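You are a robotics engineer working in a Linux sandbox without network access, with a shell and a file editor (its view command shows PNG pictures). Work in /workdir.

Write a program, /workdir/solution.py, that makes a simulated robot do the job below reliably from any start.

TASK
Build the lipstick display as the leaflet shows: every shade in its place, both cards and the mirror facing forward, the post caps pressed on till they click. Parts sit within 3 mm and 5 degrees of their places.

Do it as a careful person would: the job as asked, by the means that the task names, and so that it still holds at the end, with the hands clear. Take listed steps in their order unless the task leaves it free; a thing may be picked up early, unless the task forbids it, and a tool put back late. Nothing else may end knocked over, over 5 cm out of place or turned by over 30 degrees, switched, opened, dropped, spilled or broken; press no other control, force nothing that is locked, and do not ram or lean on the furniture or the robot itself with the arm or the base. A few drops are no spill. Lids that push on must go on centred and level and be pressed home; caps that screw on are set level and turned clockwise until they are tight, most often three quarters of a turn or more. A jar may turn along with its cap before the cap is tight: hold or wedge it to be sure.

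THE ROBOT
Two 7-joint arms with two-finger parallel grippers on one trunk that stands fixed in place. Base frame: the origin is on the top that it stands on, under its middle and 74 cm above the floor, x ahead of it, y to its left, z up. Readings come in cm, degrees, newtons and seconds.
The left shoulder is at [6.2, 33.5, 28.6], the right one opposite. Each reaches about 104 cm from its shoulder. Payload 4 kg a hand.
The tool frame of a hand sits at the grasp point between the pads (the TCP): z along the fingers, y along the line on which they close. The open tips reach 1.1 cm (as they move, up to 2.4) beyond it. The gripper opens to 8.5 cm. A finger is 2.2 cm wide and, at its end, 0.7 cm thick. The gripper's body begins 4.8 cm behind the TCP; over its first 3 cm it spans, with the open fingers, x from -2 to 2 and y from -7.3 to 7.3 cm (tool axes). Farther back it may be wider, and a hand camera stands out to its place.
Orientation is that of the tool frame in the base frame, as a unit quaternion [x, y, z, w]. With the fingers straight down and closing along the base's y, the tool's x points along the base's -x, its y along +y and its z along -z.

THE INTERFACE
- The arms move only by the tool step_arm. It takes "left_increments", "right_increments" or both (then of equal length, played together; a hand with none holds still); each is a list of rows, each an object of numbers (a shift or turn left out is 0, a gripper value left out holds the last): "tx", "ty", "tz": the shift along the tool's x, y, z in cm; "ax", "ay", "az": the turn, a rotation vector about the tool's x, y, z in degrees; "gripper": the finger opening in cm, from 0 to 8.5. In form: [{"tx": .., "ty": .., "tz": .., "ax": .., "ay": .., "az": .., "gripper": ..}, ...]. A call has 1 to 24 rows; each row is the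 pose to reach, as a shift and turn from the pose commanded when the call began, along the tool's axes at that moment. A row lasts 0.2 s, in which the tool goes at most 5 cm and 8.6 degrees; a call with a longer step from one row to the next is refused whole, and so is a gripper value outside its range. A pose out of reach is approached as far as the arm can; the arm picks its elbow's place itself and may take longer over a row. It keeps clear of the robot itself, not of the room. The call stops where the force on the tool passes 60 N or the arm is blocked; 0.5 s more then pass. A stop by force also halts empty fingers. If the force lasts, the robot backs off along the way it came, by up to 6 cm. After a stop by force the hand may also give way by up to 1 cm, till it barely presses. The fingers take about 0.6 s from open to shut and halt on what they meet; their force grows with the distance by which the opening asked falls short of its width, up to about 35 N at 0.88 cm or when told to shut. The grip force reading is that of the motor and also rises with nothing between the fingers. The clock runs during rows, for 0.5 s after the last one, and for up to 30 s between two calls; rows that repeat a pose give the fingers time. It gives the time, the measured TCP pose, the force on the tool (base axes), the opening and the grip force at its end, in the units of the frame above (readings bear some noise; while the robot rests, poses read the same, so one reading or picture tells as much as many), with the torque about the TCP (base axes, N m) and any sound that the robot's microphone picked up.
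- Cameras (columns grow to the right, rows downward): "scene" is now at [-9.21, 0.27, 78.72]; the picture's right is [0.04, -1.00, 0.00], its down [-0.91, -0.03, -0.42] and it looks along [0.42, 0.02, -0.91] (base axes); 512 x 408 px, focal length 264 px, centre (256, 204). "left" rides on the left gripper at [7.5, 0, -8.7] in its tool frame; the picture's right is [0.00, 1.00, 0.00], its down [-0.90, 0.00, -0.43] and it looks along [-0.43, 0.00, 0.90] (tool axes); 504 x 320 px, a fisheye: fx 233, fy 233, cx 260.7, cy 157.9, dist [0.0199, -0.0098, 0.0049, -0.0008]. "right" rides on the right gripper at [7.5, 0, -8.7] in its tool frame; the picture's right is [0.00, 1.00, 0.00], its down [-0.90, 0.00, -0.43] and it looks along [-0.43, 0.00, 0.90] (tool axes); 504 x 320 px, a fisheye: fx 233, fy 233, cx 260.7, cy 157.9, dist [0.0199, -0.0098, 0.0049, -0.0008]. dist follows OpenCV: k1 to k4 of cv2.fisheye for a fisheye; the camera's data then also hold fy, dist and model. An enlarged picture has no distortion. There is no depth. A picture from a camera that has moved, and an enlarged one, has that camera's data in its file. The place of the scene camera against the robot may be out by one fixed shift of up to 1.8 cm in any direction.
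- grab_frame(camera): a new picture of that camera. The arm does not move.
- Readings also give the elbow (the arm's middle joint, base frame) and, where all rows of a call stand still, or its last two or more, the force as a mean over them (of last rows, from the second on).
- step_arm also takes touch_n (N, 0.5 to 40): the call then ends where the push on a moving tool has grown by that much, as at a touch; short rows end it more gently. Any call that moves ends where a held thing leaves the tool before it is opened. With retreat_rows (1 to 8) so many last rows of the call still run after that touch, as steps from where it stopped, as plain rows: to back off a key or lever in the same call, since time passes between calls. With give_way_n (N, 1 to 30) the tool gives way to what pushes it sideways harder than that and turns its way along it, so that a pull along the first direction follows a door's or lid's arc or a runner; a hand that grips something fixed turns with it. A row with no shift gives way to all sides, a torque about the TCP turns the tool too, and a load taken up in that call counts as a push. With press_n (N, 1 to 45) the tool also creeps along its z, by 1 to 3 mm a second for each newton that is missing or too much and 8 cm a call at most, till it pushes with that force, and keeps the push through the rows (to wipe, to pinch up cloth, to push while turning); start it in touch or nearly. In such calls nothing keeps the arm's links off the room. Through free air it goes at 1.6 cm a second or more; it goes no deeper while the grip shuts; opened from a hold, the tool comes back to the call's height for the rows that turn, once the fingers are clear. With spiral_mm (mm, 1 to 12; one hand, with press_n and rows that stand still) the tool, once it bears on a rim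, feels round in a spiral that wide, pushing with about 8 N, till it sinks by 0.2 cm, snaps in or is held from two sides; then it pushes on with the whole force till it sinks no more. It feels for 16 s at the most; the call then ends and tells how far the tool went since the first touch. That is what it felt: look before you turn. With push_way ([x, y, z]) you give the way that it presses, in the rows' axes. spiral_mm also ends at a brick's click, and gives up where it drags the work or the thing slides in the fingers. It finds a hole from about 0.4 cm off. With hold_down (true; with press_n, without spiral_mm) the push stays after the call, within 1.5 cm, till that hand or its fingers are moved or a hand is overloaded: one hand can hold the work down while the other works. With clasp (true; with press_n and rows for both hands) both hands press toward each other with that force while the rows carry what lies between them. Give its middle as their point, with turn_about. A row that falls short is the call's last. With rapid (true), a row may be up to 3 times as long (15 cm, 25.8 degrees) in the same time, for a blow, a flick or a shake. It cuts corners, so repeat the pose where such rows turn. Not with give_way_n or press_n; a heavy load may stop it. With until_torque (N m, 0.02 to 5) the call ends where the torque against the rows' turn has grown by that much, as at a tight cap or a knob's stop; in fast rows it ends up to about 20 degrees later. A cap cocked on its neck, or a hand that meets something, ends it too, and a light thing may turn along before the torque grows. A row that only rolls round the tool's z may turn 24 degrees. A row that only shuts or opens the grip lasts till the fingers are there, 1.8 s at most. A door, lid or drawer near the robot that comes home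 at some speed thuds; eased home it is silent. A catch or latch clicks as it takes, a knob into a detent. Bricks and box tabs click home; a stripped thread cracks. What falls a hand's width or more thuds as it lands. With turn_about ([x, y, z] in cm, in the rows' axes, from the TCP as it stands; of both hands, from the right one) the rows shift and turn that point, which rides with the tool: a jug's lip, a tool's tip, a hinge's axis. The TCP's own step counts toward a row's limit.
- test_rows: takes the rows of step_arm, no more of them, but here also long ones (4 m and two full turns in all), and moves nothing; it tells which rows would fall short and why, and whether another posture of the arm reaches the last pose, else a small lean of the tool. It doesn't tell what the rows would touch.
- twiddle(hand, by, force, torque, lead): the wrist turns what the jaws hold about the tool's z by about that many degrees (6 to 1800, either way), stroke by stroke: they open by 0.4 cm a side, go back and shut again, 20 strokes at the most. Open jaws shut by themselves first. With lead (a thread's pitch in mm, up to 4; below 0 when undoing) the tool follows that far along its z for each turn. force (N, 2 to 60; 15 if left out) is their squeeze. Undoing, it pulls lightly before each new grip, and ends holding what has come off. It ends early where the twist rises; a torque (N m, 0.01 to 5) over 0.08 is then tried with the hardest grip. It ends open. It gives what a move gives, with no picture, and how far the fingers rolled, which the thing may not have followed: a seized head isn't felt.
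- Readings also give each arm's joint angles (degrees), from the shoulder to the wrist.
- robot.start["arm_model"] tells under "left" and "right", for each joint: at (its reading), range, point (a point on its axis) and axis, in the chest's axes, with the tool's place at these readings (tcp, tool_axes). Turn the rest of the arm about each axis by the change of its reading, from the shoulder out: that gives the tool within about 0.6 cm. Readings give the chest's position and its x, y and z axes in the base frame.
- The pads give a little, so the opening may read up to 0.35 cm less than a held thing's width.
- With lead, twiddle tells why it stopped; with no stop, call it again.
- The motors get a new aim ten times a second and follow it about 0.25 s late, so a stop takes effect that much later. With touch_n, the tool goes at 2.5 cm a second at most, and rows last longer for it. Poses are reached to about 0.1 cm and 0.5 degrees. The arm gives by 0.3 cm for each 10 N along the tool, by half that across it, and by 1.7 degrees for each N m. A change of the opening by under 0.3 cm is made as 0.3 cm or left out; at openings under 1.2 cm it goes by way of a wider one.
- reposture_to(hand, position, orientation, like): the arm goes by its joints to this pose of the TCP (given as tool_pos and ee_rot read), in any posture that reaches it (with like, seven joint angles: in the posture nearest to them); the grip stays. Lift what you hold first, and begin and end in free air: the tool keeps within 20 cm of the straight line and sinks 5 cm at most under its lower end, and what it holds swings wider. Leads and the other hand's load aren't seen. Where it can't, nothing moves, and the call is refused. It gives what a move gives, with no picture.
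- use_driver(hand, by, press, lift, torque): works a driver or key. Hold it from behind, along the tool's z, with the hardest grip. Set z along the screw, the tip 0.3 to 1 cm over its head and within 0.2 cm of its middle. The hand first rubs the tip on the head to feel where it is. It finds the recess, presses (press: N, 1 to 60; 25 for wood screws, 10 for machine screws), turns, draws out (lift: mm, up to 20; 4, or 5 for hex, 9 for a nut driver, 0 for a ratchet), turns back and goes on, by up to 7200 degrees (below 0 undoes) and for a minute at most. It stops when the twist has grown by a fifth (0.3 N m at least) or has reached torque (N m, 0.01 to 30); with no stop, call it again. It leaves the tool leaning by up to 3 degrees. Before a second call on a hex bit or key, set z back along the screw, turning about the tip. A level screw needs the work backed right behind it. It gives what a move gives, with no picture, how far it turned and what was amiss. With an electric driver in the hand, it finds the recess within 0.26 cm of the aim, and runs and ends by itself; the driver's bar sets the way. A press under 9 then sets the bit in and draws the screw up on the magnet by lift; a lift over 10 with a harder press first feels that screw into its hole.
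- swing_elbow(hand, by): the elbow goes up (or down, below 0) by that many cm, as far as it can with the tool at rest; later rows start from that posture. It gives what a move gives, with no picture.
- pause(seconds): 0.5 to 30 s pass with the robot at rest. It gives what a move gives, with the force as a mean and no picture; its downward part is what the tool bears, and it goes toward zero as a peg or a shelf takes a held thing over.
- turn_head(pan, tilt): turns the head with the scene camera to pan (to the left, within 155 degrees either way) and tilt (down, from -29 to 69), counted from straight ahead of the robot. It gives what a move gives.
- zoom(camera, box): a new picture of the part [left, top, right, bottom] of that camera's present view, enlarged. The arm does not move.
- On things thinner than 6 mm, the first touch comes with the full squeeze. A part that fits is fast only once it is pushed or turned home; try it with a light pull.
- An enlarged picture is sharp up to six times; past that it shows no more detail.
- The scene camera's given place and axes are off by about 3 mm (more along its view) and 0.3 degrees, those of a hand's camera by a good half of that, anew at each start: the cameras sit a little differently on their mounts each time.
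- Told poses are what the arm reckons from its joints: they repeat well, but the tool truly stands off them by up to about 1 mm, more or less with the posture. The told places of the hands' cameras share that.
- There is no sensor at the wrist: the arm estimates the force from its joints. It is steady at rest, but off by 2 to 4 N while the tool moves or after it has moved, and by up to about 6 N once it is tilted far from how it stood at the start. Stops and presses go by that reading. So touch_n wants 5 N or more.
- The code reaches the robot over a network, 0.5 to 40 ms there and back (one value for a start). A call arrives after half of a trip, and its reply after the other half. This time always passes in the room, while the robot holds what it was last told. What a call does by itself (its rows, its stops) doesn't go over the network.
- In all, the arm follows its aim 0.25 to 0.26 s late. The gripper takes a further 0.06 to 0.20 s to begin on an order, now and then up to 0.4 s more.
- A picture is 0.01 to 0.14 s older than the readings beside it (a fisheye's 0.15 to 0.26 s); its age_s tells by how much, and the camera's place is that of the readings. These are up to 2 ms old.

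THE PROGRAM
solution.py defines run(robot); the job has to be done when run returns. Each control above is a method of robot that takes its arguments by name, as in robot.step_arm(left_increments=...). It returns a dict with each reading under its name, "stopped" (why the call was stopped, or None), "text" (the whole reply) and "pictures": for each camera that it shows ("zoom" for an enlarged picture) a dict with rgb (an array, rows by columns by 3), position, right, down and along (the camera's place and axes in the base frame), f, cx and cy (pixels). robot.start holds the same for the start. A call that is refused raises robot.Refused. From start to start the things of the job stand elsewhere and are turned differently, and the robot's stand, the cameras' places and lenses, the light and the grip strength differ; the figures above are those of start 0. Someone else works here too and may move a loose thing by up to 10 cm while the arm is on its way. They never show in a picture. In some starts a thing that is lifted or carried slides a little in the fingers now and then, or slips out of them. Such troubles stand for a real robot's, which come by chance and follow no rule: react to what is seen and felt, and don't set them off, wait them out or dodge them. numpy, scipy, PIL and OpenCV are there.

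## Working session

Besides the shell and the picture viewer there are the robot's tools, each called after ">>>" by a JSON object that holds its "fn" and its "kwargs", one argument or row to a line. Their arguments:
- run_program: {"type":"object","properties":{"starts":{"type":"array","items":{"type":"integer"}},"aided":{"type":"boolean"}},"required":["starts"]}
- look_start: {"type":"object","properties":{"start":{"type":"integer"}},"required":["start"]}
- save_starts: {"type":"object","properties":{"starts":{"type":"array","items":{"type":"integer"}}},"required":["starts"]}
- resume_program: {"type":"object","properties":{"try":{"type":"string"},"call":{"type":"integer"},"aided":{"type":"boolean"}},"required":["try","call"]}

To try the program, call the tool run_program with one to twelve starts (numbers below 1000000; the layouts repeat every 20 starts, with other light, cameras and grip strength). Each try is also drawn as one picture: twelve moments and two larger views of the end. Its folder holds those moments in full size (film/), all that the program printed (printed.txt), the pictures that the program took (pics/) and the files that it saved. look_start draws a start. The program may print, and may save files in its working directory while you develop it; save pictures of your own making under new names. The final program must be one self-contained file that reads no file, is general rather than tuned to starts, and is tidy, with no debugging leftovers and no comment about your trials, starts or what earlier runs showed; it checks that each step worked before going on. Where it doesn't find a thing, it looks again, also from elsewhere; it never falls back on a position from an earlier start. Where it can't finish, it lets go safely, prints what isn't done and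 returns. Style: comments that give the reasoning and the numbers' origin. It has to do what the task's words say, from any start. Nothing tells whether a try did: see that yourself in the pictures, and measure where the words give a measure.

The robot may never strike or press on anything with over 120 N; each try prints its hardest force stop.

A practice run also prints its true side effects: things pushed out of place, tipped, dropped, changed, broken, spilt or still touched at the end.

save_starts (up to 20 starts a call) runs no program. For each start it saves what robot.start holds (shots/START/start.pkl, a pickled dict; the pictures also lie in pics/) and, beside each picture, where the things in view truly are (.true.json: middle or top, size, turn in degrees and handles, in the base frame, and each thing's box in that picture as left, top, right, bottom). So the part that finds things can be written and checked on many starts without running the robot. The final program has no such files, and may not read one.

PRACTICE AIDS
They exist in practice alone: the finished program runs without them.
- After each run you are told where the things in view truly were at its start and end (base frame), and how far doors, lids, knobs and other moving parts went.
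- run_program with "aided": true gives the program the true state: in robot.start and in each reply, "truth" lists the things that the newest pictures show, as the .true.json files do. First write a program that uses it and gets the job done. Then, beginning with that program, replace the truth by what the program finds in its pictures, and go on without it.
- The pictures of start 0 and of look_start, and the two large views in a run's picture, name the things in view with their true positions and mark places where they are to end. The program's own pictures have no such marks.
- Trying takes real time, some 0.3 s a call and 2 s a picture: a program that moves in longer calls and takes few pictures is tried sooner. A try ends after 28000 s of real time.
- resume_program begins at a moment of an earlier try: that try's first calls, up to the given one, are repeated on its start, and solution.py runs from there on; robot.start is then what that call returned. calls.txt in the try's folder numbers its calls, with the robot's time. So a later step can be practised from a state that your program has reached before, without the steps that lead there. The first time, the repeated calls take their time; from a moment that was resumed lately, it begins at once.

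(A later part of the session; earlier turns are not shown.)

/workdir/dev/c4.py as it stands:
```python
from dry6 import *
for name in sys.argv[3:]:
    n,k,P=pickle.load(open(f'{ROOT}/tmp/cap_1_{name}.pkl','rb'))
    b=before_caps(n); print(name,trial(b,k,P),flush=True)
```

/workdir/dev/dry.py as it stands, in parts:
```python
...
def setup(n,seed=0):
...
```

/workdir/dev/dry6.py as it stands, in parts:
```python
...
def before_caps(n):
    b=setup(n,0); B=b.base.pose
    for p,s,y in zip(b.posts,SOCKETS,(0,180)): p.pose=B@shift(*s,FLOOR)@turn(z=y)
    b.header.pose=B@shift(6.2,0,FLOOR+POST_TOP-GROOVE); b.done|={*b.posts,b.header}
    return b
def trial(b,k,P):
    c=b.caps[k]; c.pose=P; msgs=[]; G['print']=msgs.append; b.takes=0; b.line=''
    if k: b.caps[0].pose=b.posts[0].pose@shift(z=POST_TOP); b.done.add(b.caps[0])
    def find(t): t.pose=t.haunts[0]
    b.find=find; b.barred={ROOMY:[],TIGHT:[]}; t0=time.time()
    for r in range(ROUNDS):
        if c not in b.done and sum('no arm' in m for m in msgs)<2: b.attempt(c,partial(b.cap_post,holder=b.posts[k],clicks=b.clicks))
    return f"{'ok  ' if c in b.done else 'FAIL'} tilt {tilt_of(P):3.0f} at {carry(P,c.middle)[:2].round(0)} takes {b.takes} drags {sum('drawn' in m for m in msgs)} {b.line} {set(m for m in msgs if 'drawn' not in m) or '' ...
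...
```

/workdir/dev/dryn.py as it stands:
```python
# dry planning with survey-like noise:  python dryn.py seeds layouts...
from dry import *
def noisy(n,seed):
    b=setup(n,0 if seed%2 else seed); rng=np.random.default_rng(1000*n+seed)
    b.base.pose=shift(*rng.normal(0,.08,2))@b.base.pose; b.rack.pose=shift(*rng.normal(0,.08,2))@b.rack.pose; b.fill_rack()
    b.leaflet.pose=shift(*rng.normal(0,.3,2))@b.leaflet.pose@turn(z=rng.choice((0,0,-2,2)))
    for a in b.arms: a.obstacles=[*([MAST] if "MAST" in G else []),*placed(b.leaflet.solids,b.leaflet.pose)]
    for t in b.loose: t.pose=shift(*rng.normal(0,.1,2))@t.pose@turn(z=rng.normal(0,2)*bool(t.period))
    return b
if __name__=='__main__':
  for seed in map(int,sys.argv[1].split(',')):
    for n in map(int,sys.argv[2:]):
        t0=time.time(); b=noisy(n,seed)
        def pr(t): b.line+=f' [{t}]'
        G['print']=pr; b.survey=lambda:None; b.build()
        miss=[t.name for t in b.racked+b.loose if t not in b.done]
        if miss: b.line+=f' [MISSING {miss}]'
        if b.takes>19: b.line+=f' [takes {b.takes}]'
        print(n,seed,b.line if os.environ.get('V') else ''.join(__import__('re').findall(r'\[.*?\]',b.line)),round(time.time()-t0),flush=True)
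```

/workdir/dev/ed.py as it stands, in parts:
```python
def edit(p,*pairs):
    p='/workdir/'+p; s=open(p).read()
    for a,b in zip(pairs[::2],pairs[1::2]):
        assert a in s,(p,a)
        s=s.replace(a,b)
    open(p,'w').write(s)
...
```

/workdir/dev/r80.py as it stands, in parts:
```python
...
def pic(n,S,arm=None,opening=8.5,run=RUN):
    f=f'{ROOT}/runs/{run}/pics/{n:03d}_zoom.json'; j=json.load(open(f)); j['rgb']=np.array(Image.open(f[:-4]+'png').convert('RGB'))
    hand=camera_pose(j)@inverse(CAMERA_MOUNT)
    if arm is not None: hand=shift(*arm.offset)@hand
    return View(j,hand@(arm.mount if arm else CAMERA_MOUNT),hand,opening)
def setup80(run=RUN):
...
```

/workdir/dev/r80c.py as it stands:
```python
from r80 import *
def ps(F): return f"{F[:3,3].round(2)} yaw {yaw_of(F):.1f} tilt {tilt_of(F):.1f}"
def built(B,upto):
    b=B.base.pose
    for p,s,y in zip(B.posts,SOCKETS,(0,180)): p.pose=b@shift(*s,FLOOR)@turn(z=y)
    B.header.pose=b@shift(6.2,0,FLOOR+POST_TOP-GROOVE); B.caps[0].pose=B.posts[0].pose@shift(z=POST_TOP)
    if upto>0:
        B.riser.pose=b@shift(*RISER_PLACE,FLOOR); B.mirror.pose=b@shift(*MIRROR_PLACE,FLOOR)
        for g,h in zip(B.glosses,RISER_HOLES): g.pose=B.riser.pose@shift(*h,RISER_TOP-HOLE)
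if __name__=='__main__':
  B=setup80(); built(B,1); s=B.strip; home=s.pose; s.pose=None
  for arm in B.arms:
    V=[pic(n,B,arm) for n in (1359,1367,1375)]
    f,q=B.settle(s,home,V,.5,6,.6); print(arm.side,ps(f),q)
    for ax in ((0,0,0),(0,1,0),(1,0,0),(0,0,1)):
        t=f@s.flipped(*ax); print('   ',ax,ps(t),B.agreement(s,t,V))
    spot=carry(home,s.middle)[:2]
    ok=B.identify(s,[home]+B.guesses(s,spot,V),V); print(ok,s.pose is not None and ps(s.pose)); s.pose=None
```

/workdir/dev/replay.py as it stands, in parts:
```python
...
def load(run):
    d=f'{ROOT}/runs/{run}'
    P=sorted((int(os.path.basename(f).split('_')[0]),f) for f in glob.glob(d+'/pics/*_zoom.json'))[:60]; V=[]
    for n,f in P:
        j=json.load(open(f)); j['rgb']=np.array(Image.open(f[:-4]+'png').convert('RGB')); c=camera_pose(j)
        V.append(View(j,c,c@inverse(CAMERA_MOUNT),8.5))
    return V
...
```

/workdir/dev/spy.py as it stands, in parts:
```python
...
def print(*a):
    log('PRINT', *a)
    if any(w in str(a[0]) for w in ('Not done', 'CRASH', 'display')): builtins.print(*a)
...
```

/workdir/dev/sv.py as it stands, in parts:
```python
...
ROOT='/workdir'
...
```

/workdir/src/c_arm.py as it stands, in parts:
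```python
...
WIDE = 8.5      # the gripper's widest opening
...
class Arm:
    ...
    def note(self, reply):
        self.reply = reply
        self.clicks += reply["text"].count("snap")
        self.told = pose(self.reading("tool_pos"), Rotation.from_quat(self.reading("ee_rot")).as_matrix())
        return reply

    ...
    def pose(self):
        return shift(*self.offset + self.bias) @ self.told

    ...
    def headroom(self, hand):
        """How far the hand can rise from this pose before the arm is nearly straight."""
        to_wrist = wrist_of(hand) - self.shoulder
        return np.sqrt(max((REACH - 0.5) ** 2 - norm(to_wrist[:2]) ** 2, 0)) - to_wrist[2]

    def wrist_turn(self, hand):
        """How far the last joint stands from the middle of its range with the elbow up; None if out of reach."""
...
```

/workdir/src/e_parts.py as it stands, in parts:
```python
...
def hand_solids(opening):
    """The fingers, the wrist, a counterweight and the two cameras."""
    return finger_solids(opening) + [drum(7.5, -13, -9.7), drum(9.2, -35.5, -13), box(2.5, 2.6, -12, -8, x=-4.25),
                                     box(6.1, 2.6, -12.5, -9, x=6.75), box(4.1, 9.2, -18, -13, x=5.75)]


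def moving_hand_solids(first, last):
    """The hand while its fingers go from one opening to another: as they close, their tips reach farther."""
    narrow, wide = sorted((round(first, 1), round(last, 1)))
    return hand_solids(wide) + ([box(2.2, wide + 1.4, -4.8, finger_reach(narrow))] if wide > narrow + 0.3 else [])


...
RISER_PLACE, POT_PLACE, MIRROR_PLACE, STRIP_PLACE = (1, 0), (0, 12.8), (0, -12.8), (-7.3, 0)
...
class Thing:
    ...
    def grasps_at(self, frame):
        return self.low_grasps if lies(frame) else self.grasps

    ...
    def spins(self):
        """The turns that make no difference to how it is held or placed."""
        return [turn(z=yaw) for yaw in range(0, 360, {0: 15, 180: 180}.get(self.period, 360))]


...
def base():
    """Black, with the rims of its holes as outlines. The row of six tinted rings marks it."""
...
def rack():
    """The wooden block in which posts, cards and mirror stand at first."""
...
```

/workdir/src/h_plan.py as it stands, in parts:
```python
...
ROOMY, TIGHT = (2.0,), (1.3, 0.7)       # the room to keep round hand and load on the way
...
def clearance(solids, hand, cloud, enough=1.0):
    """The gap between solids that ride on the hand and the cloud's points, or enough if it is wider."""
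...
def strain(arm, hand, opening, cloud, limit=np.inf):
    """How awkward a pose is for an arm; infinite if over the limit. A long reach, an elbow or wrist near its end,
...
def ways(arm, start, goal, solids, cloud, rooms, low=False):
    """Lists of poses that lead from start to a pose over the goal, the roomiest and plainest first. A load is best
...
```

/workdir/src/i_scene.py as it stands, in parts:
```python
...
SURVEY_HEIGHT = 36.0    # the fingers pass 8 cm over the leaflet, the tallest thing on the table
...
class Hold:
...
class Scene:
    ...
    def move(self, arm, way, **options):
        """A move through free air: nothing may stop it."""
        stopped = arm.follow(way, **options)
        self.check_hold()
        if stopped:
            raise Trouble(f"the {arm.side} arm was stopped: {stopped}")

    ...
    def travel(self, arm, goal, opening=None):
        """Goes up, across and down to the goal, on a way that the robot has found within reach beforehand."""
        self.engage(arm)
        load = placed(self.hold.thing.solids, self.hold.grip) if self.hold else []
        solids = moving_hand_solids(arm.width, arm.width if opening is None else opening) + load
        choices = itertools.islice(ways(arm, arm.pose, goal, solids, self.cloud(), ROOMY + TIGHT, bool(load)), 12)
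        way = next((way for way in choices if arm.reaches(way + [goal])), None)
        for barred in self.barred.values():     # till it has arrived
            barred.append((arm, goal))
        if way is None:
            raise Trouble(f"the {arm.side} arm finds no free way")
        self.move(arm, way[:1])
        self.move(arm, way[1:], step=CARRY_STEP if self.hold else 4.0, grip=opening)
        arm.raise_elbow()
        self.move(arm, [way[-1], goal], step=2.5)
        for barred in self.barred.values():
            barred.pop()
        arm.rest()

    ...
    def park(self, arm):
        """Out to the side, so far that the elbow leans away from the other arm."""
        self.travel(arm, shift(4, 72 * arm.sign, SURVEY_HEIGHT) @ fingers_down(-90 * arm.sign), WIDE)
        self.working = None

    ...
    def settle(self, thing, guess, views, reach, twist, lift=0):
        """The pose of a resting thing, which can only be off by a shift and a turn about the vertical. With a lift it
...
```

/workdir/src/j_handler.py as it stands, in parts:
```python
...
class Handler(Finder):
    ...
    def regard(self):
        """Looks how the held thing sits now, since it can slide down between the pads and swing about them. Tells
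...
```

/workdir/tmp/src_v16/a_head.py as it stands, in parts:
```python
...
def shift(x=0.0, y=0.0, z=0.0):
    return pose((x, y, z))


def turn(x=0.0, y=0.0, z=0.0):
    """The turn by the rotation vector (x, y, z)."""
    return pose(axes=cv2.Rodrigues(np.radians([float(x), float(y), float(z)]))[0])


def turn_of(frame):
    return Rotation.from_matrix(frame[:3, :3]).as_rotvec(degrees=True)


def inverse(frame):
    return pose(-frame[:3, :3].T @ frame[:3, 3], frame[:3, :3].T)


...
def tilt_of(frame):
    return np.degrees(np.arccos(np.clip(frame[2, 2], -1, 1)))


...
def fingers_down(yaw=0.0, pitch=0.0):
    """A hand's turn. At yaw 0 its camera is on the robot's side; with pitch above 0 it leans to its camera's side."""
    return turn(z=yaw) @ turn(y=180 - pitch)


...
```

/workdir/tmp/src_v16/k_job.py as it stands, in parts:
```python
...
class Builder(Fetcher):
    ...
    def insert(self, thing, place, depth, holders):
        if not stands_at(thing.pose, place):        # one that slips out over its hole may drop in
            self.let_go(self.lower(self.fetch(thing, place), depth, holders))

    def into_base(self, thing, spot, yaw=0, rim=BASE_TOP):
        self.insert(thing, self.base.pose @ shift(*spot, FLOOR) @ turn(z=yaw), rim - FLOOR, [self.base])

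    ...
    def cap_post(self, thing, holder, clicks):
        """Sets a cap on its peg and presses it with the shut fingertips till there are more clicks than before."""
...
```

```bash
cd /workdir/dev && sed -n 100,198p ../src/c_arm.py && cat > c5.py <<'E'
from dry6 import *
import traceback
n,k,P=pickle.load(open(f'{ROOT}/tmp/cap_1_4_0.pkl','rb'))
b=before_caps(n); c=b.caps[k]; c.pose=shift(3,0,0)@P; b.barred={ROOMY:[],TIGHT:[]}
try: b.cap_post(c,b.posts[k],b.clicks)
except Trouble: traceback.print_exc()
a=b.arms[1]; print(a.pose.round(2),a.width,b.hold, 180-tilt_of(a.pose))
pickle.dump((a.pose,a.width,c.pose),open('../tmp/c5.pkl','wb'))
cloud=b.cloud(); S=moving_hand_solids(a.width,WIDE)
for z in range(0,40,3):
    h=shift(z=z)@a.pose; print(z,round(clearance(S,h,cloud,5),2),round(clearance(hand_solids(a.width),h,cloud,5),2),a.wrist_turn(h),round(a.headroom(h),1))
E
python c5.py 1 1
```

```text
    def squeeze(self, opening):
        self.follow([self.pose], grip=opening)

    def press(self, force, step=(0, 0, 0)):
        """Pushes straight down with this force for 1.6 s or more, while it shifts by the step at 1 cm/s."""
        way = [shift(*np.multiply(step, (i + 1) / 8)) @ self.pose for i in range(8)]
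        self.follow(way, step=0.2, press_n=force, push_way=(-UP @ self.aim[:3, :3]).tolist())

    def reaches(self, way):
        """Whether the robot says that the hand can pass through these poses from where it stands."""
        way = [self.pose] + list(way)
        while len(way) > ROWS_A_CALL + 1:       # the poses that lie closest together are left out first
            del way[1 + np.argmin([rows_apart(*pair) for pair in zip(way, way[2:])])]
        try:
            answer = self.call("test_rows", **{f"{self.side}_increments": self.rows(way[1:], way[0])})
        except Trouble:     # too many turns in all
            return False
        return "fall short" not in answer["text"]

    def raise_elbow(self):
        """With the upper arm upright, the first and third joint share an axis and drift apart in a swing. Past a
        quarter turn that would flip the shoulder, so it is undone early, which hardly moves the hand."""
        self.note(self.call("swing_elbow", hand=self.side, by=10))
        joints, hand = self.reading("joint angles"), self.pose
        if abs(joints[2]) > 30:
            if abs(joints[2]) > 90:     # to flip back, the hand swings wide
                self.follow([shift(z=np.clip(self.headroom(hand), 0, 25)) @ hand], step=2.5)
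            first = -self.sign * bearing_of(wrist_of(hand) - self.shoulder)
            like = first, joints[1] * np.cos(np.radians(joints[2])), 0, joints[3], 0, joints[5], joints[6]
            with suppress(Trouble):     # a mere precaution: if the robot finds no way, it waits till the next stop
                self.note(self.call("reposture_to", hand=self.side, position=self.reading("tool_pos").tolist(),
                                    orientation=self.reading("ee_rot").tolist(), like=list(map(float, like))))
                self.aim = self.pose

    def headroom(self, hand):
        """How far the hand can rise from this pose before the arm is nearly straight."""
        to_wrist = wrist_of(hand) - self.shoulder
        return np.sqrt(max((REACH - 0.5) ** 2 - norm(to_wrist[:2]) ** 2, 0)) - to_wrist[2]

    def wrist_turn(self, hand):
        """How far the last joint stands from the middle of its range with the elbow up; None if out of reach."""
        to_wrist = wrist_of(hand) - self.shoulder
        reach = norm(to_wrist)
        # The first joint ends 5 degrees short of straight back, so the wrist has to keep 12 degrees from there.
        if not FOLDED + 0.5 < reach < REACH or norm(to_wrist[:2]) < 10 or abs(bearing_of(to_wrist)) > 168:
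            return None
        along, aside = unit(to_wrist), unit(cross(UP, to_wrist))
        cosine = (UPPER_ARM ** 2 + reach ** 2 - FOREARM ** 2) / (2 * UPPER_ARM * reach)
        forearm = unit(to_wrist - UPPER_ARM * (cosine * along + np.sqrt(1 - cosine ** 2) * cross(along, aside)))
        hinge = cross(forearm, hand[:3, 2])
        # A wrist that is nearly straight has to spin for a small lean, and it bends by 117 degrees at the most.
        if hinge @ aside < 0.15 or forearm @ hand[:3, 2] < np.cos(np.radians(110)):
            return None
        elbow, shares = to_wrist - FOREARM * forearm, np.arange(1, 9)[:, None] / 8
        links = self.shoulder + np.vstack([shares * elbow, elbow + shares * FOREARM * forearm])
        if any(solid.gaps(links).min() < 7 for solid in self.obstacles):    # the links' radius is about 4.5 cm
            return None
        return np.degrees(np.arctan2(hinge @ hand[:3, 0], -hinge @ hand[:3, 1]))

    def swing(self, start, goal):
        """Poses that lead round the shoulder from start to goal and keep the first and last joint in range."""
        def polar(hand, wrist_turn):
            place, first_joint = hand[:3, 3] - self.shoulder, bearing_of(wrist_of(hand) - self.shoulder)
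            bearing, yaw = first_joint, first_joint + 180 + wrist_turn
            bearing, yaw = bearing + wrap(bearing_of(place) - bearing), yaw + wrap(yaw_of(hand) - yaw)
            return np.r_[bearing, norm(place[:2]), hand[2, 3], yaw, turn_of(inverse(fingers_down(yaw)) @ hand)]

        here = norm(start[:2, 3] - self.pose[:2, 3]) < 1 and norm(turn_of(inverse(start) @ self.pose)) < 5
        first = polar(start, -self.sign * self.reading("joint angles")[6] if here else self.wrist_turn(start) or 0)
        change = polar(goal, self.wrist_turn(goal) or 0) - first
        length = norm([np.radians(change[0]) * (first[1] + max(change[1], 0)), change[1], change[2]])
        count = int(max(length / 3.8, norm(change[3:]) / 7.5)) + 1      # each step is just short of a full row
        return [shift(*self.shoulder[:2]) @ turn(z=bearing) @ shift(radius, 0, z) @ fingers_down(yaw - bearing)
                @ turn(*lean)
                for bearing, radius, z, yaw, *lean in first + np.outer(np.arange(1, count + 1) / count, change)]

    def look(self, points):
        """An enlarged picture that holds the points, as far as the camera sees them."""
        pixels = fisheye_pixels(self.lens, carry(inverse(self.pose @ self.mount), points))
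        low, high = pixels.min(0), pixels.max(0)
        return self.zoom(*low, *high)

    def look_round(self):
        """Two enlarged pictures that together show what lies under and beside the camera."""
        return [self.zoom(80, 2, 272, 192), self.zoom(249, 2, 441, 192)]

    def zoom(self, *box):
        size = np.array(self.lens["rgb"].shape[1::-1])
        low, high = np.clip(box[:2], 0, size), np.clip(box[2:], 0, size)
        half = np.maximum(high - low, size[0] / 6) / 2      # more than six times shows no more detail
        middle = np.clip((low + high) / 2, half, size - half)
        box = [int(round(edge)) for edge in (*middle - half, *middle + half)]
        picture = self.call("zoom", camera=self.side, box=box)["pictures"]["zoom"]
        # The camera's data have more digits than the tool's reading, so the hand's pose is taken from them.
        told = camera_pose(picture) @ inverse(CAMERA_MOUNT)
        self.bias = told[:3, 3] - self.told[:3, 3]
        self.told[:3, :3] = told[:3, :3]
        return View(picture, self.pose @ self.mount, self.pose, self.width)

[[ 0.   -1.   -0.   37.  ]
 [-0.87 -0.   -0.5   6.35]
 [ 0.5   0.   -0.87  8.34]
 [ 0.    0.    0.    1.  ]] 3.0 None 30.0
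0 -0.09 1.21 -154.69594097438159 22.8
3 -0.09 1.21 -153.85862253986645 19.8
6 0.77 1.98 -152.96167889261312 16.8
9 1.0 3.2 -151.99662321458922 13.8
12 1.9 4.05 -150.94930800006068 10.8
15 3.99 5 -149.79707904376465 7.8
18 5 5 None 4.8
21 5 5 None 1.8
24 5 5 None -1.2
27 5 5 None -4.2
30 5 5 None -7.2
33 5 5 None -10.2
36 5 5 None -13.2
39 5 5 None -16.2Traceback (most recent call last):
  File "/workdir/dev/c5.py", line 5, in <module>
    try: b.cap_post(c,b.posts[k],b.clicks)
         ~~~~~~~~~~^^^^^^^^^^^^^^^^^^^^^^^
  File "/workdir/src/k_job.py", line 37, in cap_post
    self.insert(thing, holder.pose @ shift(z=POST_TOP), PEG, [holder])
    ~~~~~~~~~~~^^^^^^^^^^^^^^^^^^^^^^^^^^^^^^^^^^^^^^^^^^^^^^^^^^^^^^^
  File "/workdir/src/k_job.py", line 22, in insert
    self.let_go(self.lower(self.fetch(thing, place), depth, holders))
                           ~~~~~~~~~~^^^^^^^^^^^^^^
  File "/workdir/src/j_handler.py", line 391, in fetch
    if stand_up() or thing.fallen and lay_out() and stand_up():
                                                    ~~~~~~~~^^
  File "/workdir/src/j_handler.py", line 219, in stop_over
    while plan := self.choose(thing, poses):
                  ~~~~~~~~~~~^^^^^^^^^^^^^^
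  File "/workdir/src/j_handler.py", line 31, in choose
    if self.can_go(plan.arm, [pick, put], solids, cloud, rooms, load):
       ~~~~~~~~~~~^^^^^^^^^^^^^^^^^^^^^^^^^^^^^^^^^^^^^^^^^^^^^^^^^^^
  File "/workdir/src/i_scene.py", line 101, in can_go
    self.engage(arm)
    ~~~~~~~~~~~^^^^^
  File "/workdir/src/i_scene.py", line 89, in engage
    self.park(self.working)
    ~~~~~~~~~^^^^^^^^^^^^^^
  File "/workdir/src/i_scene.py", line 155, in park
    self.travel(arm, shift(4, 72 * arm.sign, SURVEY_HEIGHT) @ fingers_down(-90 * arm.sign), WIDE)
    ~~~~~~~~~~~^^^^^^^^^^^^^^^^^^^^^^^^^^^^^^^^^^^^^^^^^^^^^^^^^^^^^^^^^^^^^^^^^^^^^^^^^^^^^^^^^^
  File "/workdir/src/i_scene.py", line 133, in travel
    raise Trouble(f"the {arm.side} arm finds no free way")
Trouble: the right arm finds no free way
```

```bash
cd /workdir && sed -n 1,100p src/c_arm.py
```

```text
# ---------------------------------------------------------------------------------------------------------------------
# An arm
# ---------------------------------------------------------------------------------------------------------------------

WIDE = 8.5      # the gripper's widest opening
NARROW = 1.3    # to an opening under 1.2 cm the fingers go by way of a wider one
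TOUCH = 6       # the force reading wanders by up to 4 N
ROW_KEYS = ("tx", "ty", "tz", "ax", "ay", "az")
ROWS_A_CALL = 24
MISHAPS = ("out of reach", "leant on something")        # a reply may tell of these though the call was not stopped
# Link lengths, from the joint axes in arm_model.
UPPER_ARM, FOREARM, WRIST_TO_TCP = 42.08, 31.43, 30.95
REACH = UPPER_ARM + FOREARM - 3.5       # nearer to straight, the elbow has to move fast
FOLDED = 24.3                           # from shoulder to wrist at the elbow's limit of 145 degrees


def wrist_of(hand):
    return hand[:3, 3] - WRIST_TO_TCP * hand[:3, 2]


class Arm:
    """Moves one hand by poses in the base frame and takes its pictures."""

    def __init__(self, robot, side):
        self.robot, self.side = robot, side
        self.lens = robot.start["pictures"][side]
        model = robot.start["arm_model"][side]
        self.shoulder = np.array(robot.start["chest position"]) + (*model["point"][0][:2], model["point"][1][2])
        self.sign = 1 if side == "left" else -1
        self.mount = CAMERA_MOUNT       # where the camera truly sits; calibrate() finds it
        self.offset = np.zeros(3)       # from the places that this arm tells to the frame that both arms share
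        self.bias = np.zeros(3)         # from the told TCP to the TCP that the told camera place stands for
        self.clicks = 0                 # how many clicks were heard while it moved
        self.obstacles = []             # solids so tall that upper arm or forearm may meet them
        self.note(robot.start)
        self.aim = self.pose            # the commanded pose: rows run along its axes

    def note(self, reply):
        self.reply = reply
        self.clicks += reply["text"].count("snap")
        self.told = pose(self.reading("tool_pos"), Rotation.from_quat(self.reading("ee_rot")).as_matrix())
        return reply

    def reading(self, name):
        return np.array(self.reply[f"{self.side}_{name}"], float)

    @property
    def pose(self):
        return shift(*self.offset + self.bias) @ self.told

    @property
    def width(self):
        return float(self.reading("grip_width"))

    def call(self, name, **arguments):
        try:
            return getattr(self.robot, name)(**arguments)
        except self.robot.Refused as refusal:
            raise Trouble(f"{name} was refused: {refusal}") from None

    def rest(self, seconds=0.5):
        return self.note(self.call("pause", seconds=seconds))

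    def rows(self, poses, start, grip=None):
        """Rows that take the hand from start through the poses. They count from the commanded pose, so the small gap
        between that and the measured pose is made up for."""
        result, turned = [], np.zeros(3)
        for goal in poses:
            short = turn_of(inverse(start) @ goal)      # past half a turn, the long way round is the one that is meant
            turned = min((short + laps * 360 * unit(short) for laps in (0, -1, 1)), key=lambda way: norm(way - turned))
            numbers = np.r_[self.aim[:3, :3].T @ (goal[:3, 3] - start[:3, 3]), turned]
            result.append(dict(zip(ROW_KEYS, map(float, numbers)), **({} if grip is None else {"gripper": grip})))
        return result

    def follow(self, way, step=4.0, grip=None, **options):
        """Runs straight from pose to pose in rows of at most step cm; returns why it ended early, or None."""
        start, poses = self.pose, []
        for last, goal in zip([start] + list(way), way):
            count = max(int(np.ceil(rows_apart(last, goal, step) - 1e-6)), 1)
            poses += [between(last, goal, (i + 1) / count) for i in range(count)]
        for first in range(0, len(poses), ROWS_A_CALL):
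            batch = poses[first:first + ROWS_A_CALL]
            rows = self.rows(batch, start, grip)
            self.note(self.call("step_arm", **{f"{self.side}_increments": rows}, **options))
            self.aim = self.aim @ inverse(start) @ batch[-1]
            if norm(turn_of(inverse(self.aim) @ self.pose)) > 1.0:      # twice what the arm's accuracy explains
                self.aim = self.pose
            if reason := next((words for words in MISHAPS if words in self.reply["text"]), self.reply["stopped"]):
                return reason
            start = batch[-1]
        return None

    def touch(self, goal, step=0.1, force=TOUCH):
        """Goes toward the goal till it meets something; tells whether it did. The force counts from the beginning of a
        call, so the whole way has to fit into one."""
        step = max(step, norm((goal - self.pose)[:3, 3]) / ROWS_A_CALL)
        return "force" in (self.follow([goal], step=step, touch_n=force) or "")

    def squeeze(self, opening):
```

```bash
cd /workdir && python - <<'E'
import sys; sys.path.insert(0,'dev')
from ed import edit
edit('src/i_scene.py','''        """Out to the side, so far that the elbow leans away from the other arm."""
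        self.travel(arm, shift(4, 72 * arm.sign, SURVEY_HEIGHT) @ fingers_down(-90 * arm.sign), WIDE)
''','''        """Out to the side, so far that the elbow leans away from the other arm. A hand that is hemmed in first goes
        back the way that it came."""
        spot = shift(4, 72 * arm.sign, SURVEY_HEIGHT) @ fingers_down(-90 * arm.sign)
        if not any(ways(arm, arm.pose, spot, moving_hand_solids(arm.width, WIDE), self.cloud(), ROOMY + TIGHT)):
            back, arm.trail = arm.trail[::-1], []
            self.move(arm, back, step=2.5)
        self.travel(arm, spot, WIDE)
''','''        for barred in self.barred.values():
            barred.pop()
''','''        arm.trail = way
        for barred in self.barred.values():
            barred.pop()
''')
edit('src/c_arm.py','''        self.note(robot.start)
''','''        self.trail = []                 # the poses by which it last travelled
        self.note(robot.start)
''')
E
cd dev && (time python c4.py 1 1 4_0 > ../tmp/o1.txt & python c4.py 1 1 19_0 > ../tmp/o2.txt; wait); cat ../tmp/o1.txt ../tmp/o2.txt
```

```text
4_0 ok   tilt 142 at [36.  3.] takes 3 drags 1  r120:3 l45:3 r0:3  24s
19_0 FAIL tilt 180 at [32. 34.] takes 0 drags 8   137s
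real	0m25.199s
user	0m24.730s
sys	0m0.124s
```

```bash
cd /workdir && cat dev/r80.py dev/r80f.py dev/r80g.py; ls runs 2>/dev/null | tail -5; ls
```

```text
from replay import *
RUN='068_start80'
def pic(n,S,arm=None,opening=8.5,run=RUN):
    f=f'{ROOT}/runs/{run}/pics/{n:03d}_zoom.json'; j=json.load(open(f)); j['rgb']=np.array(Image.open(f[:-4]+'png').convert('RGB'))
    hand=camera_pose(j)@inverse(CAMERA_MOUNT)
    if arm is not None: hand=shift(*arm.offset)@hand
    return View(j,hand@(arm.mount if arm else CAMERA_MOUNT),hand,opening)
def setup80(run=RUN):
    f=f'{ROOT}/tmp/cal_{run}.pkl'
    st=pickle.load(open(ROOT+'/shots/0/start.pkl','rb'))
    class R: start=st
    if not os.path.exists(f):
        keep=G['strain'],G['clearance']; S,views=scene(run); G['strain'],G['clearance']=keep
        pickle.dump([(a.mount,a.offset) for a in S.arms],open(f,'wb'))
    B=Builder(R)
    for a,(m,o) in zip(B.arms,pickle.load(open(f,'rb'))): a.mount,a.offset=m,o
    for t,p in zip(B.things,pickle.load(open(f'{ROOT}/tmp/poses_{run}.pkl','rb'))): t.pose=p
    return B
if __name__=='__main__':
    B=setup80()
    for n in (1691,1703,1711,1718,1736,1748,1759,1795):
        h=pic(n,B).hand; print(n,'tcp',h[:3,3].round(1),'z axis',h[:3,2].round(2),'x axis',h[:3,0].round(2),'wrist',wrist_of(h).round(1),[a.wrist_turn(h) for a in B.arms])
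    print([a.shoulder for a in B.arms]); print(open(f'{ROOT}/runs/{RUN}/pics/1759_zoom.json').read())
from r80c import *
ims=[]
for run,first,others in (('068_start80',472,(472,482,485,495,505,706,715)),('068_start80',769,(769,778,781,788)),('066_start73',476,(476,486,489,499,509,719)),('066_start73',747,(747,757,760,767)),('066_start73',805,(805,816,820,827))):
    B=setup80(run); built(B,0); arm=B.arms[0]; c=B.caps[0]; c.pose=None
    v=pic(first,B,arm,2.4,run); g=shift(*v.hand[:2,3]); f,q=B.settle(c,g,[v],.3,0); grip=inverse(v.hand)@f
    for n in others:
        v=pic(n,B,arm,2.4,run); pose0=v.hand@grip
        pads=level(v.hand@shift(z=finger_reach(2.4)-.9))@turn(z=yaw_of(v.hand)); sits=inverse(pads)@pose0; solids=placed(c.solids,sits); scr=B.screens()
        out=f'{run} {n}:'
        def show(F,q): d=inverse(pads)@F; return f' | {d[:3,3].round(2)} {turn_of(d)[1]:.1f} q {q:.2f}'
        F,q=fit(solids,pads,[v],(0,.1,1/12,.3,0,.2),scr); out+=show(F,q)
        F,q=fit(solids,pads,[v],(0,0,1,0,0,0),scr); F,q=fit(solids,F,[v],(0,.1,1/12,.3,0,.2),scr); out+=show(F,q)
        F,q=fit(solids,pads,[v],(1.1,0,1,0,0,0),scr); F,q=fit(solids,F,[v],(.09,.1,1/12,.3,0,.2),scr); out+=show(F,q)
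        if n in (482,486,778): ims.append(draw(v,solids,F,gain=2,scale=1))
        F,q=fit(solids,F,[v],(.2,.1,.2,0,12,0),scr); out+=show(F,q)
        print(out)
save(tile(ims,3),'a.png')
from r80c import *
B=setup80(); pole=B.body.solids[-1]
def gap(arm,hand):
    w=wrist_of(hand); tw=w-arm.shoulder; reach=norm(tw); along,aside=unit(tw),unit(cross(UP,tw))
    c=(UPPER_ARM**2+reach**2-FOREARM**2)/(2*UPPER_ARM*reach); e=arm.shoulder+UPPER_ARM*(c*along+np.sqrt(1-c*c)*cross(along,aside))
    return e.round(1),pole.gaps(np.linspace(arm.shoulder,e,20)).min().round(1),pole.gaps(np.linspace(e,w,20)).min().round(1)
h=pic(1759,B).hand
for dz in (0,-3.5,-2.5,5,10,20): print(dz,gap(B.arms[0],shift(z=dz)@h))
print(gap(B.arms[0],pic(1748,B).hand))
for x in (20,10,5,0,-3):
    print(x,[gap(B.arms[0],shift(x,y,10)@fingers_down(0))[1:] for y in (0,-10,-20,-30)])
067_start79
068_start80
068_start81
068_start84
068_start95
__pycache__
dev
pics
runs
shots
solution.py
src
start0
tmp
```

```bash
cd /workdir/dev && cat r80c.py | head -20; cat > c6.py <<'E'
from r80c import *
for run,first,others in (('068_start80',472,(472,482,485,495,505,706,715)),('068_start80',769,(769,778,781,788)),('066_start73',476,(476,486,489,499,509,719)),('066_start73',747,(747,757,760,767)),('066_start73',805,(805,816,820,827))):
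    B=setup80(run); built(B,0); arm=B.arms[0]; c=B.caps[0]; c.pose=None
    v=pic(first,B,arm,2.4,run); g=shift(*v.hand[:2,3]); f,q=B.settle(c,g,[v],.3,0); grip0=inverse(v.hand)@f
    B.hold=Hold(arm,c,grip0,2.4,[f]); B.check_hold=lambda:None
    for n in others:
        v=pic(n,B,arm,2.4,run); arm.told=shift(*-arm.offset)@v.hand; arm.bias=np.zeros(3)
        B.look_at=lambda *a:v
        ok=B.regard(); print(run,n,ok,(B.hold.grip-grip0)[:3,3].round(2),turn_of(inverse(grip0)@B.hold.grip).round(1))
E
python c6.py
```

```text
from r80 import *
def ps(F): return f"{F[:3,3].round(2)} yaw {yaw_of(F):.1f} tilt {tilt_of(F):.1f}"
def built(B,upto):
    b=B.base.pose
    for p,s,y in zip(B.posts,SOCKETS,(0,180)): p.pose=b@shift(*s,FLOOR)@turn(z=y)
    B.header.pose=b@shift(6.2,0,FLOOR+POST_TOP-GROOVE); B.caps[0].pose=B.posts[0].pose@shift(z=POST_TOP)
    if upto>0:
        B.riser.pose=b@shift(*RISER_PLACE,FLOOR); B.mirror.pose=b@shift(*MIRROR_PLACE,FLOOR)
        for g,h in zip(B.glosses,RISER_HOLES): g.pose=B.riser.pose@shift(*h,RISER_TOP-HOLE)
if __name__=='__main__':
  B=setup80(); built(B,1); s=B.strip; home=s.pose; s.pose=None
  for arm in B.arms:
    V=[pic(n,B,arm) for n in (1359,1367,1375)]
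    f,q=B.settle(s,home,V,.5,6,.6); print(arm.side,ps(f),q)
    for ax in ((0,0,0),(0,1,0),(1,0,0),(0,0,1)):
        t=f@s.flipped(*ax); print('   ',ax,ps(t),B.agreement(s,t,V))
    spot=carry(home,s.middle)[:2]
    ok=B.identify(s,[home]+B.guesses(s,spot,V),V); print(ok,s.pose is not None and ps(s.pose)); s.pose=None
068_start80 472 True [ 0. -0. -0.] [0. 0. 0.]
068_start80 482 True [-1.15 -0.01  0.55] [0.1 0.  0. ]
068_start80 485 True [-1.15 -0.    0.58] [0.1 0.  0. ]
068_start80 495 True [-1.15 -0.    0.58] [0.2 0.  0. ]
068_start80 505 True [-1.15 -0.01  0.58] [0.2 0.  0. ]
068_start80 706 True [-1.15  0.02  0.6 ] [0.2 0.  0. ]
068_start80 715 True [-1.15  0.01  0.61] [0.1 0.  0. ]
068_start80 769 True [-0.    0.03  0.  ] [0. 0. 0.]
068_start80 778 True [ 0.    0.04 -0.01] [0. 0. 0.]
068_start80 781 True [ 0.    0.04 -0.01] [0. 0. 0.]
068_start80 788 True [ 0.    0.04 -0.01] [0.1 0.  0. ]
066_start73 476 True [-0. -0.  0.] [-0. -0.  0.]
066_start73 486 True [-1.15 -0.03  0.57] [0. 0. 0.]
066_start73 489 True [-1.15 -0.03  0.57] [0. 0. 0.]
066_start73 499 True [-1.15 -0.03  0.59] [0.1 0.  0. ]
066_start73 509 True [-1.15 -0.03  0.59] [0.1 0.  0. ]
066_start73 719 True [-1.15 -0.02  0.61] [-0. -0.  0.]
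066_start73 747 True [-0.   -0.01  0.01] [0. 0. 0.]
066_start73 757 True [-0.   -0.01  0.44] [0. 0. 0.]
066_start73 760 True [-0.   -0.01  0.44] [0. 0. 0.]
066_start73 767 True [-0.   -0.03  0.45] [-0. -0.  0.]
066_start73 805 True [-0. -0.  0.] [0. 0. 0.]
066_start73 816 True [ 0.   -0.   -0.04] [ 0.  0. -0.]
066_start73 820 True [ 0.   -0.   -0.04] [ 0.   0.1 -0. ]
066_start73 827 True [ 0.   -0.01 -0.02] [ 0.  0. -0.]
```

```bash
cd /workdir/dev && cat r80e.py; python r80e.py 2>&1 | tail -20
```

```text
from r80c import *
B=setup80(); built(B,0); c=B.caps[1]; home=c.pose; c.pose=None; ims=[]; arm=B.arms[1]
for ns in ((865,873,881),(1046,1054,1062)):
    V=[pic(n,B,arm) for n in ns]; res=[]
    for tilt in (105,120,135,150):
        for yaw in range(-120,61,20):
            g=shift(23.2,3.3,1.2)@turn(z=yaw)@turn(y=tilt)@shift(z=-1.1)
            fr=level(g@shift(z=1.1))@turn(z=yaw)
            f,q=fit(placed(c.solids,inverse(fr)@g),fr,V,(.5,.5,.3,0,10,12),B.screens(c)); f=f@inverse(fr)@g
            res.append((q,f))
    res.sort(key=lambda r:-r[0])
    for q,f in res[:4]: print(ps(f),round(q,2),round(B.evidence(c,f,V),1),carry(f,c.middle))
    ims+=[draw(v,c.solids,res[0][1],gain=2.5,crop=60,scale=3) for v in V]
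    # where do the 142 stances rank?
    st=c.resting([(0,0),*c.sides],15); found=scan(c.solids,st,V,np.array([23.3,3.3]),B.parts_in_view(c,.1)); found.sort(key=lambda g:-g[0])
    for i,(s,f) in enumerate(found):
        if i<4 or abs(tilt_of(f)-142)<1 and i<40: print('   ',i,round(s,1),ps(f),carry(f,c.middle).round(1))
save(tile(ims,3),'a.png')
[23.12  4.25  1.43] yaw -80.3 tilt 107.1 0.65 126.8 [23.293  3.217  1.11 ]
[23.22  4.26  1.46] yaw -86.0 tilt 107.9 0.52 22.6 [23.297  3.214  1.126]
[23.39  3.92  2.03] yaw -100.5 tilt 144.2 0.42 0 [23.274  3.289  1.138]
    0 7.1 [23.23  4.32  1.49] yaw -75.0 tilt 107.0 [23.5  3.3  1.2]
    1 5.8 [23.1   4.35  1.49] yaw -90.0 tilt 107.0 [23.1  3.3  1.2]
    2 5.2 [23.8  3.5  1.2] yaw 180.0 tilt 90.0 [22.7  3.5  1.2]
    3 4.5 [23.96  3.42  1.2 ] yaw 165.0 tilt 90.0 [22.9  3.7  1.2]
    15 2.9 [23.58  3.22  1.98] yaw 135.0 tilt 142.0 [23.1  3.7  1.1]
    20 2.7 [23.58  3.5   1.98] yaw 180.0 tilt 142.0 [22.9  3.5  1.1]
    24 2.5 [23.69  3.36  1.98] yaw 150.0 tilt 142.0 [23.1  3.7  1.1]
    25 2.3 [23.55  3.32  1.98] yaw 165.0 tilt 142.0 [22.9  3.5  1.1]
    26 2.2 [22.85  3.52  1.98] yaw 15.0 tilt 142.0 [23.5  3.7  1.1]
    27 2.0 [23.35  3.48  1.98] yaw -165.0 tilt 142.0 [22.7  3.3  1.1]
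    28 2.0 [23.02  3.5   1.98] yaw -0.0 tilt 142.0 [23.7  3.5  1.1]
    30 1.8 [23.32  3.75  1.98] yaw -75.0 tilt 142.0 [23.5  3.1  1.1]
    31 1.8 [22.91  3.36  1.98] yaw 30.0 tilt 142.0 [23.5  3.7  1.1]
    32 1.8 [23.29  3.64  1.98] yaw -150.0 tilt 142.0 [22.7  3.3  1.1]
    33 1.8 [23.36  3.69  1.98] yaw -60.0 tilt 142.0 [23.7  3.1  1.1]
    35 1.7 [23.3   3.78  1.98] yaw -90.0 tilt 142.0 [23.3  3.1  1.1]
    37 1.6 [23.32  3.05  1.98] yaw 75.0 tilt 142.0 [23.5  3.7  1.1]
```

```bash
cd /workdir/dev && cat > c7.py <<'E'
from dry6 import *
b=before_caps(0); k=1; c=b.caps[k]
P=shift(23.12,4.25,1.43)@turn(z=-80.3)@turn(y=107.1)
print(b.base.pose[:3,3],trial(b,k,P))
E
python c7.py 1 1; cd .. ; cat dev/alln.sh; (bash dev/alln.sh 1 > tmp/alln1.txt 2>&1; cat tmp/alln1.txt)
```

```text
[32.8 -0.8  0. ] ok   tilt 107 at [23.  3.] takes 3 drags 1  l90:1 r45:2 r0:3  16s
#!/bin/bash
cd /workdir/dev; export OMP_NUM_THREADS=1 OPENBLAS_NUM_THREADS=1
python3 dryn.py $1 0 2 4 6 8 10 12 14 16 18 > ../tmp/d1.txt 2>&1 &
python3 dryn.py $1 1 3 5 7 9 11 13 15 17 19 > ../tmp/d2.txt 2>&1; wait; cat ../tmp/d1.txt ../tmp/d2.txt | awk '{ if (NF>3) print; else n++ } END {print n, "clean"}'
4 1 [takes 21] 67
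6 1 [takes 20] 9
9 1 [takes 20] 12
13 1 [takes 20] 9
19 1 [takes 20] 8
15 clean
```

```bash
cd /workdir && cat dev/dry5.py | head -40; bash dev/alln.sh 2 > tmp/alln2.txt 2>&1; cat tmp/alln2.txt
```

```text
# fallen poses drawn from the carried paths, incl. on the base; which have no grasp now / once the table is clear
from dry import *
import collections
seed=int(sys.argv[1]); res=collections.defaultdict(list); BAD=[]
for n in map(int,sys.argv[2:]):
    rng=np.random.default_rng(1000*seed+n); b=setup(n,0); move=b.move; T=[0,None]; SN=[]
    def mv(arm,way,step=4.0,**o):
        h=b.hold
        if h:
            if T[1] is not h: T[:]=[0,h]; SN.append((h.thing,[t.pose for t in b.things],[]))
            last=arm.pose
            for g in way:
                c=max(int(np.ceil(rows_apart(last,g,step))),1)
                for i in range(c):
                    T[0]+=.2
                    if 1<T[0]<7: SN[-1][2].append(carry(between(last,g,(i+1)/c)@h.grip,h.thing.middle))
                last=g
            T[0]+=.5
        move(arm,way,step=step,**o)
    b.move=mv; b.survey=lambda:None; b.build(); final=[t.pose for t in b.things]
    for thing,poses,pts in SN:
        if thing.flat or not pts: continue
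        for t,p in zip(b.things,poses): t.pose=p
        cloud=b.cloud(thing); scr=[s for s in b.screens(thing) if s.half.all()]
        later=[(f if t is not thing else None) if t in b.loose+b.racked and not (thing in b.posts and t in [b.header]+b.caps) and not (thing is b.riser and t in b.glosses) else p for t,p,f in zip(b.things,poses,final)]
        for _ in range(3):
            for _ in range(3000):
                at=pts[rng.integers(len(pts))][:2]+rng.normal(0,1.5+thing.size.max()/4,2)
                st=thing.resting([thing.sides[rng.integers(len(thing.sides))]],7); P=shift(*at)@st[rng.integers(len(st))]; z=0
                for top,other in ((BASE_TOP,b.base),(RACK_TOP,b.rack)):
                    if other.solids[0].gaps(carry(inverse(other.pose),np.r_[at,1]))<0: z=top
                P=shift(z=z)@P
                if clearance(thing.solids,shift(z=.25)@P,cloud)>.1 and -10<at[0]<70 and abs(at[1])<70 and min(s.gaps(np.r_[at,z+.5]) for s in scr)>0: break
            ok=lambda cloud:any(strain(a,P@s@g.hand,min(g.width+1.1,8.5),cloud)<np.inf for g in thing.low_grasps for a in b.arms for s in thing.spins())
            now=ok(cloud); end=now
            if not now:
                for t,p in zip(b.things,later): t.pose=p
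                end=ok(b.cloud(thing))
                for t,p in zip(b.things,poses): t.pose=p
                BAD.append(dict(n=n,poses=poses,index=b.things.index(thing),P=P,end=end))
4 2 [takes 20] 14
7 2 [takes 20] 11
9 2 [takes 20] 10
11 2 [takes 20] 8
15 2 [takes 20] 11
15 clean
```

```bash
cd /workdir && cat dev/dry2.py dev/d2.sh
```

```text
# dry run with drops:  python dry2.py seed kinds layouts...
from dry import *
import re
G['ROUNDS']=3
kinds=sys.argv[2].split(',')
for n in map(int,sys.argv[3:]):
    seed=int(sys.argv[1]); rng=np.random.default_rng(1000*seed+n); t0=time.time(); b=setup(n,0); out=[]
    chosen=[]
    for k in kinds:
        c=[t for t in b.racked+b.loose if t.name.endswith(k)]; chosen+=[c[i] for i in rng.permutation(len(c))[:2]]
    fallen={}; take=b.take; takes={}
    def dtake(thing,plan):
        home=thing.pose; take(thing,plan); takes[thing]=takes.get(thing,0)+1
        if thing in chosen and thing not in fallen:
            b.hold=None; cloud=b.cloud(thing)
            for _ in range(3000):
                at=home[:2,3]+(plan.place-home)[:2,3]*rng.uniform(0,1)**2+rng.normal(0,5,2)
                st=thing.resting([thing.sides[rng.integers(len(thing.sides))]],7)
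                P=shift(*at)@st[rng.integers(len(st))]
                if clearance(thing.solids,shift(z=.25)@P,cloud)>.1 and -9<at[0]<60 and abs(at[1])<60 and min(s.gaps(np.r_[at,.5]) for s in b.screens(thing))>0: break
            fallen[thing]=P; raise Lost('dropped')
    def find(thing): thing.pose=fallen[thing]
    b.take=dtake; b.find=find; b.survey=lambda:None; msgs=[]
    G['print']=lambda t:msgs.append(t); b.build()
    for t in chosen:
        if t in fallen: out.append(f"{t.name.split()[-1]}:{takes[t]-1}"+('' if t in b.done else f'-FAIL{carry(fallen[t],t.middle).round().astype(int)}'.replace(' ',',')))
    print(n,' '.join(out),{m for m in msgs if 'dropped' not in m and 'Not' not in m and 'bring' not in m} or '',round(time.time()-t0),flush=True)
    bad=[t for t in chosen if t in fallen and t not in b.done]
    if bad: pickle.dump(dict(n=n,poses=[t.pose for t in b.things],bad=[b.things.index(t) for t in bad]),open(f'{ROOT}/tmp/bad_{seed}_{n}.pkl','wb'))
#!/bin/bash
cd /workdir/dev; export OMP_NUM_THREADS=1 OPENBLAS_NUM_THREADS=1
python3 dry2.py $1 $2 0 2 4 6 8 10 12 14 16 18 > ../tmp/d1.txt 2>&1 &
python3 dry2.py $1 $2 1 3 5 7 9 11 13 15 17 19 > ../tmp/d2.txt 2>&1; wait; cat ../tmp/d1.txt ../tmp/d2.txt
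```

```bash
cd /workdir && cat src/*.py > solution.py && awk 'length>120' solution.py; python -m py_compile solution.py && rm -rf tmp/src_v17 && cp -r src tmp/src_v17 && md5sum solution.py && python -m pyflakes solution.py 2>&1 | head; timeout 550 bash dev/d2.sh 7 lipstick,pot,gloss
```

```text
aa1c0eaf12a4bd0ef23a4046aa34ffe7  solution.py
python3.13: No module named pyflakes
```

```bash
cd /workdir && cat tmp/d1.txt tmp/d2.txt; pgrep -af dry2
```

```text
0 lipstick:3 lipstick:2 pot:2 gloss:2 gloss:0-FAIL[,43,-12,,,1] {"Trouble: the orange gloss lay out of the fingers' reach and has been drawn aside."} 171
2 lipstick:2 lipstick:3 pot:2 gloss:3 gloss:3  125
4 lipstick:3 lipstick:3 pot:2 gloss:2 gloss:3  80
6 lipstick:2 lipstick:3 pot:3 gloss:2 gloss:2  45
8 lipstick:2 lipstick:2 pot:2 gloss:2 gloss:2  24
10 lipstick:2 lipstick:2 pot:2 gloss:2 gloss:2  23
12 lipstick:2 lipstick:3 pot:2 gloss:3 gloss:3  57
1 lipstick:2 lipstick:2 pot:2 gloss:2 gloss:3  23
3 lipstick:2 lipstick:3 pot:1-FAIL[20,25,,2] gloss:2 gloss:2 {'Trouble: the right arm finds no free way.'} 135
5 lipstick:2 lipstick:2 pot:2 gloss:3 gloss:2  25
7 lipstick:3 lipstick:2 pot:2 gloss:3 gloss:3 {"Trouble: the pink gloss lay out of the fingers' reach and has been drawn aside."} 76
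9 lipstick:2 lipstick:3 pot:2 gloss:2 gloss:3 {'Trouble: the left arm finds no free way.'} 70
```

```bash
cd /workdir/dev && sed -e "s/G\['ROUNDS'\]=3/G['ROUNDS']=8/" -e "s/G\['print'\]=lambda t:msgs.append(t)/G['print']=lambda t:(msgs.append(t),print(t,[f.name for f in __import__('traceback').extract_tb(sys.exc_info()[2])][2:] if 'free way' in t else '',b.working and b.working.pose[:3,3].round(1),b.working and round(180-tilt_of(b.working.pose))))/" dry2.py > dry2b.py && export OMP_NUM_THREADS=1 && (timeout 500 python dry2b.py 7 lipstick,pot,gloss 3 > ../tmp/o1.txt 2>&1 & timeout 500 python dry2b.py 7 lipstick,pot,gloss 9 > ../tmp/o2.txt 2>&1; wait); cat ../tmp/o1.txt ../tmp/o2.txt
```

```text
Trouble: dropped.  [ 38.3 -20.8  11.1] 10
Trouble: dropped.  [ 39.2 -31.4  11.1] 0
Trouble: dropped.  [18.4 31.7  8.3] 10
Trouble: the right arm finds no free way. ['insert', 'fetch', 'stop_over', 'touch_down', 'travel'] [18.6 24.8  5.8] 45
Trouble: no arm can bring the wand pot to its place.  None None
Trouble: no arm can bring the wand pot to its place.  None None
Trouble: no arm can bring the wand pot to its place.  None None
Trouble: no arm can bring the wand pot to its place.  None None
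Trouble: no arm can bring the wand pot to its place.  None None
Trouble: no arm can bring the wand pot to its place.  None None
Trouble: dropped.  [ 37.6 -46.3  11.1] 10
Trouble: dropped.  [20.  -7.6 10.4] 0
Trouble: no arm can bring the wand pot to its place.  None None
Trouble: no arm can bring the wand pot to its place.  None None
Trouble: no arm can bring the wand pot to its place.  None None
Trouble: no arm can bring the wand pot to its place.  None None
Trouble: no arm can bring the wand pot to its place.  None None
Trouble: no arm can bring the wand pot to its place.  None None
Trouble: no arm can bring the wand pot to its place.  None None
Trouble: no arm can bring the wand pot to its place.  None None
3 lipstick:2 lipstick:3 pot:1-FAIL[20,25,,2] gloss:2 gloss:2 {'Trouble: the right arm finds no free way.'} 294
Trouble: the left arm finds no free way. ['fetch', 'stop_over', 'dtake', 'take', 'take', 'travel'] [ 4. 72. 36.] 0
Trouble: dropped.  [ 36.8 -43.2  11.1] 0
Trouble: dropped.  [ 26.7 -41.7  11.1] 10
Trouble: dropped.  [47.2 25.7  8.3] 10
Trouble: dropped.  [ 48.6 -10.8  10.4] 0
Trouble: dropped.  [ 15.4 -45.   11. ] 20
9 lipstick:2 lipstick:3 pot:2 gloss:2 gloss:3 {'Trouble: the left arm finds no free way.'} 51
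```

```bash
cd /workdir/dev && cat > c8.py <<'E'
from dry import *
import traceback
d=pickle.load(open(f'{ROOT}/tmp/bad_7_3.pkl','rb')); b=setup(3,0)
for t,p in zip(b.things,d['poses']): t.pose=p
c=b.pot; print(c.pose.round(2), 'base',b.base.pose[:3,3],'rack',b.rack.pose[:3,3]); cloud=b.cloud(c)
print([(i,round(180-tilt_of(g.hand)),j,a.side[0],round(float(s),1), round(180-tilt_of(c.pose@sp@g.hand))) for i,g in enumerate(c.grasps_at(c.pose)) for j,sp in enumerate(c.spins()) for a in b.arms if (s:=strain(a,c.pose@sp@g.hand,min(g.width+2,WIDE),cloud))<np.inf])
ocg=b.can_go
def cg(arm,stops,*a,**kw):
    r=ocg(arm,stops,*a,**kw); print('   can_go',arm.side,[ (s[:3,3].round(0).tolist(),round(180-tilt_of(s))) for s in stops],a[2:3],r); return r
b.can_go=cg
try: b.into_base(c,POT_PLACE); print('ok')
except Trouble: traceback.print_exc()
E
python c8.py 2>&1 | cut -c1-600 | head -60
```

```text
Traceback (most recent call last):
  File "/workdir/dev/c8.py", line 11, in <module>
    try: b.into_base(c,POT_PLACE); print('ok')
         ~~~~~~~~~~~^^^^^^^^^^^^^
  File "/workdir/src/k_job.py", line 25, in into_base
    self.insert(thing, self.base.pose @ shift(*spot, FLOOR) @ turn(z=yaw), rim - FLOOR, [self.base])
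    ~~~~~~~~~~~^^^^^^^^^^^^^^^^^^^^^^^^^^^^^^^^^^^^^^^^^^^^^^^^^^^^^^^^^^^^^^^^^^^^^^^^^^^^^^^^^^^^^
  File "/workdir/src/k_job.py", line 22, in insert
    self.let_go(self.lower(self.fetch(thing, place), depth, holders))
                           ~~~~~~~~~~^^^^^^^^^^^^^^
  File "/workdir/src/j_handler.py", line 401, in fetch
    raise Trouble(f"no arm can bring the {thing.name} to its place")
Trouble: no arm can bring the wand pot to its place
[[-0.    0.41 -0.91 22.84]
 [-0.   -0.91 -0.41 26.63]
 [-1.   -0.   -0.   -1.  ]
 [ 0.    0.    0.    1.  ]] base [33.  -0.8  0. ] rack [41.6 31.6  0. ]
[]
```

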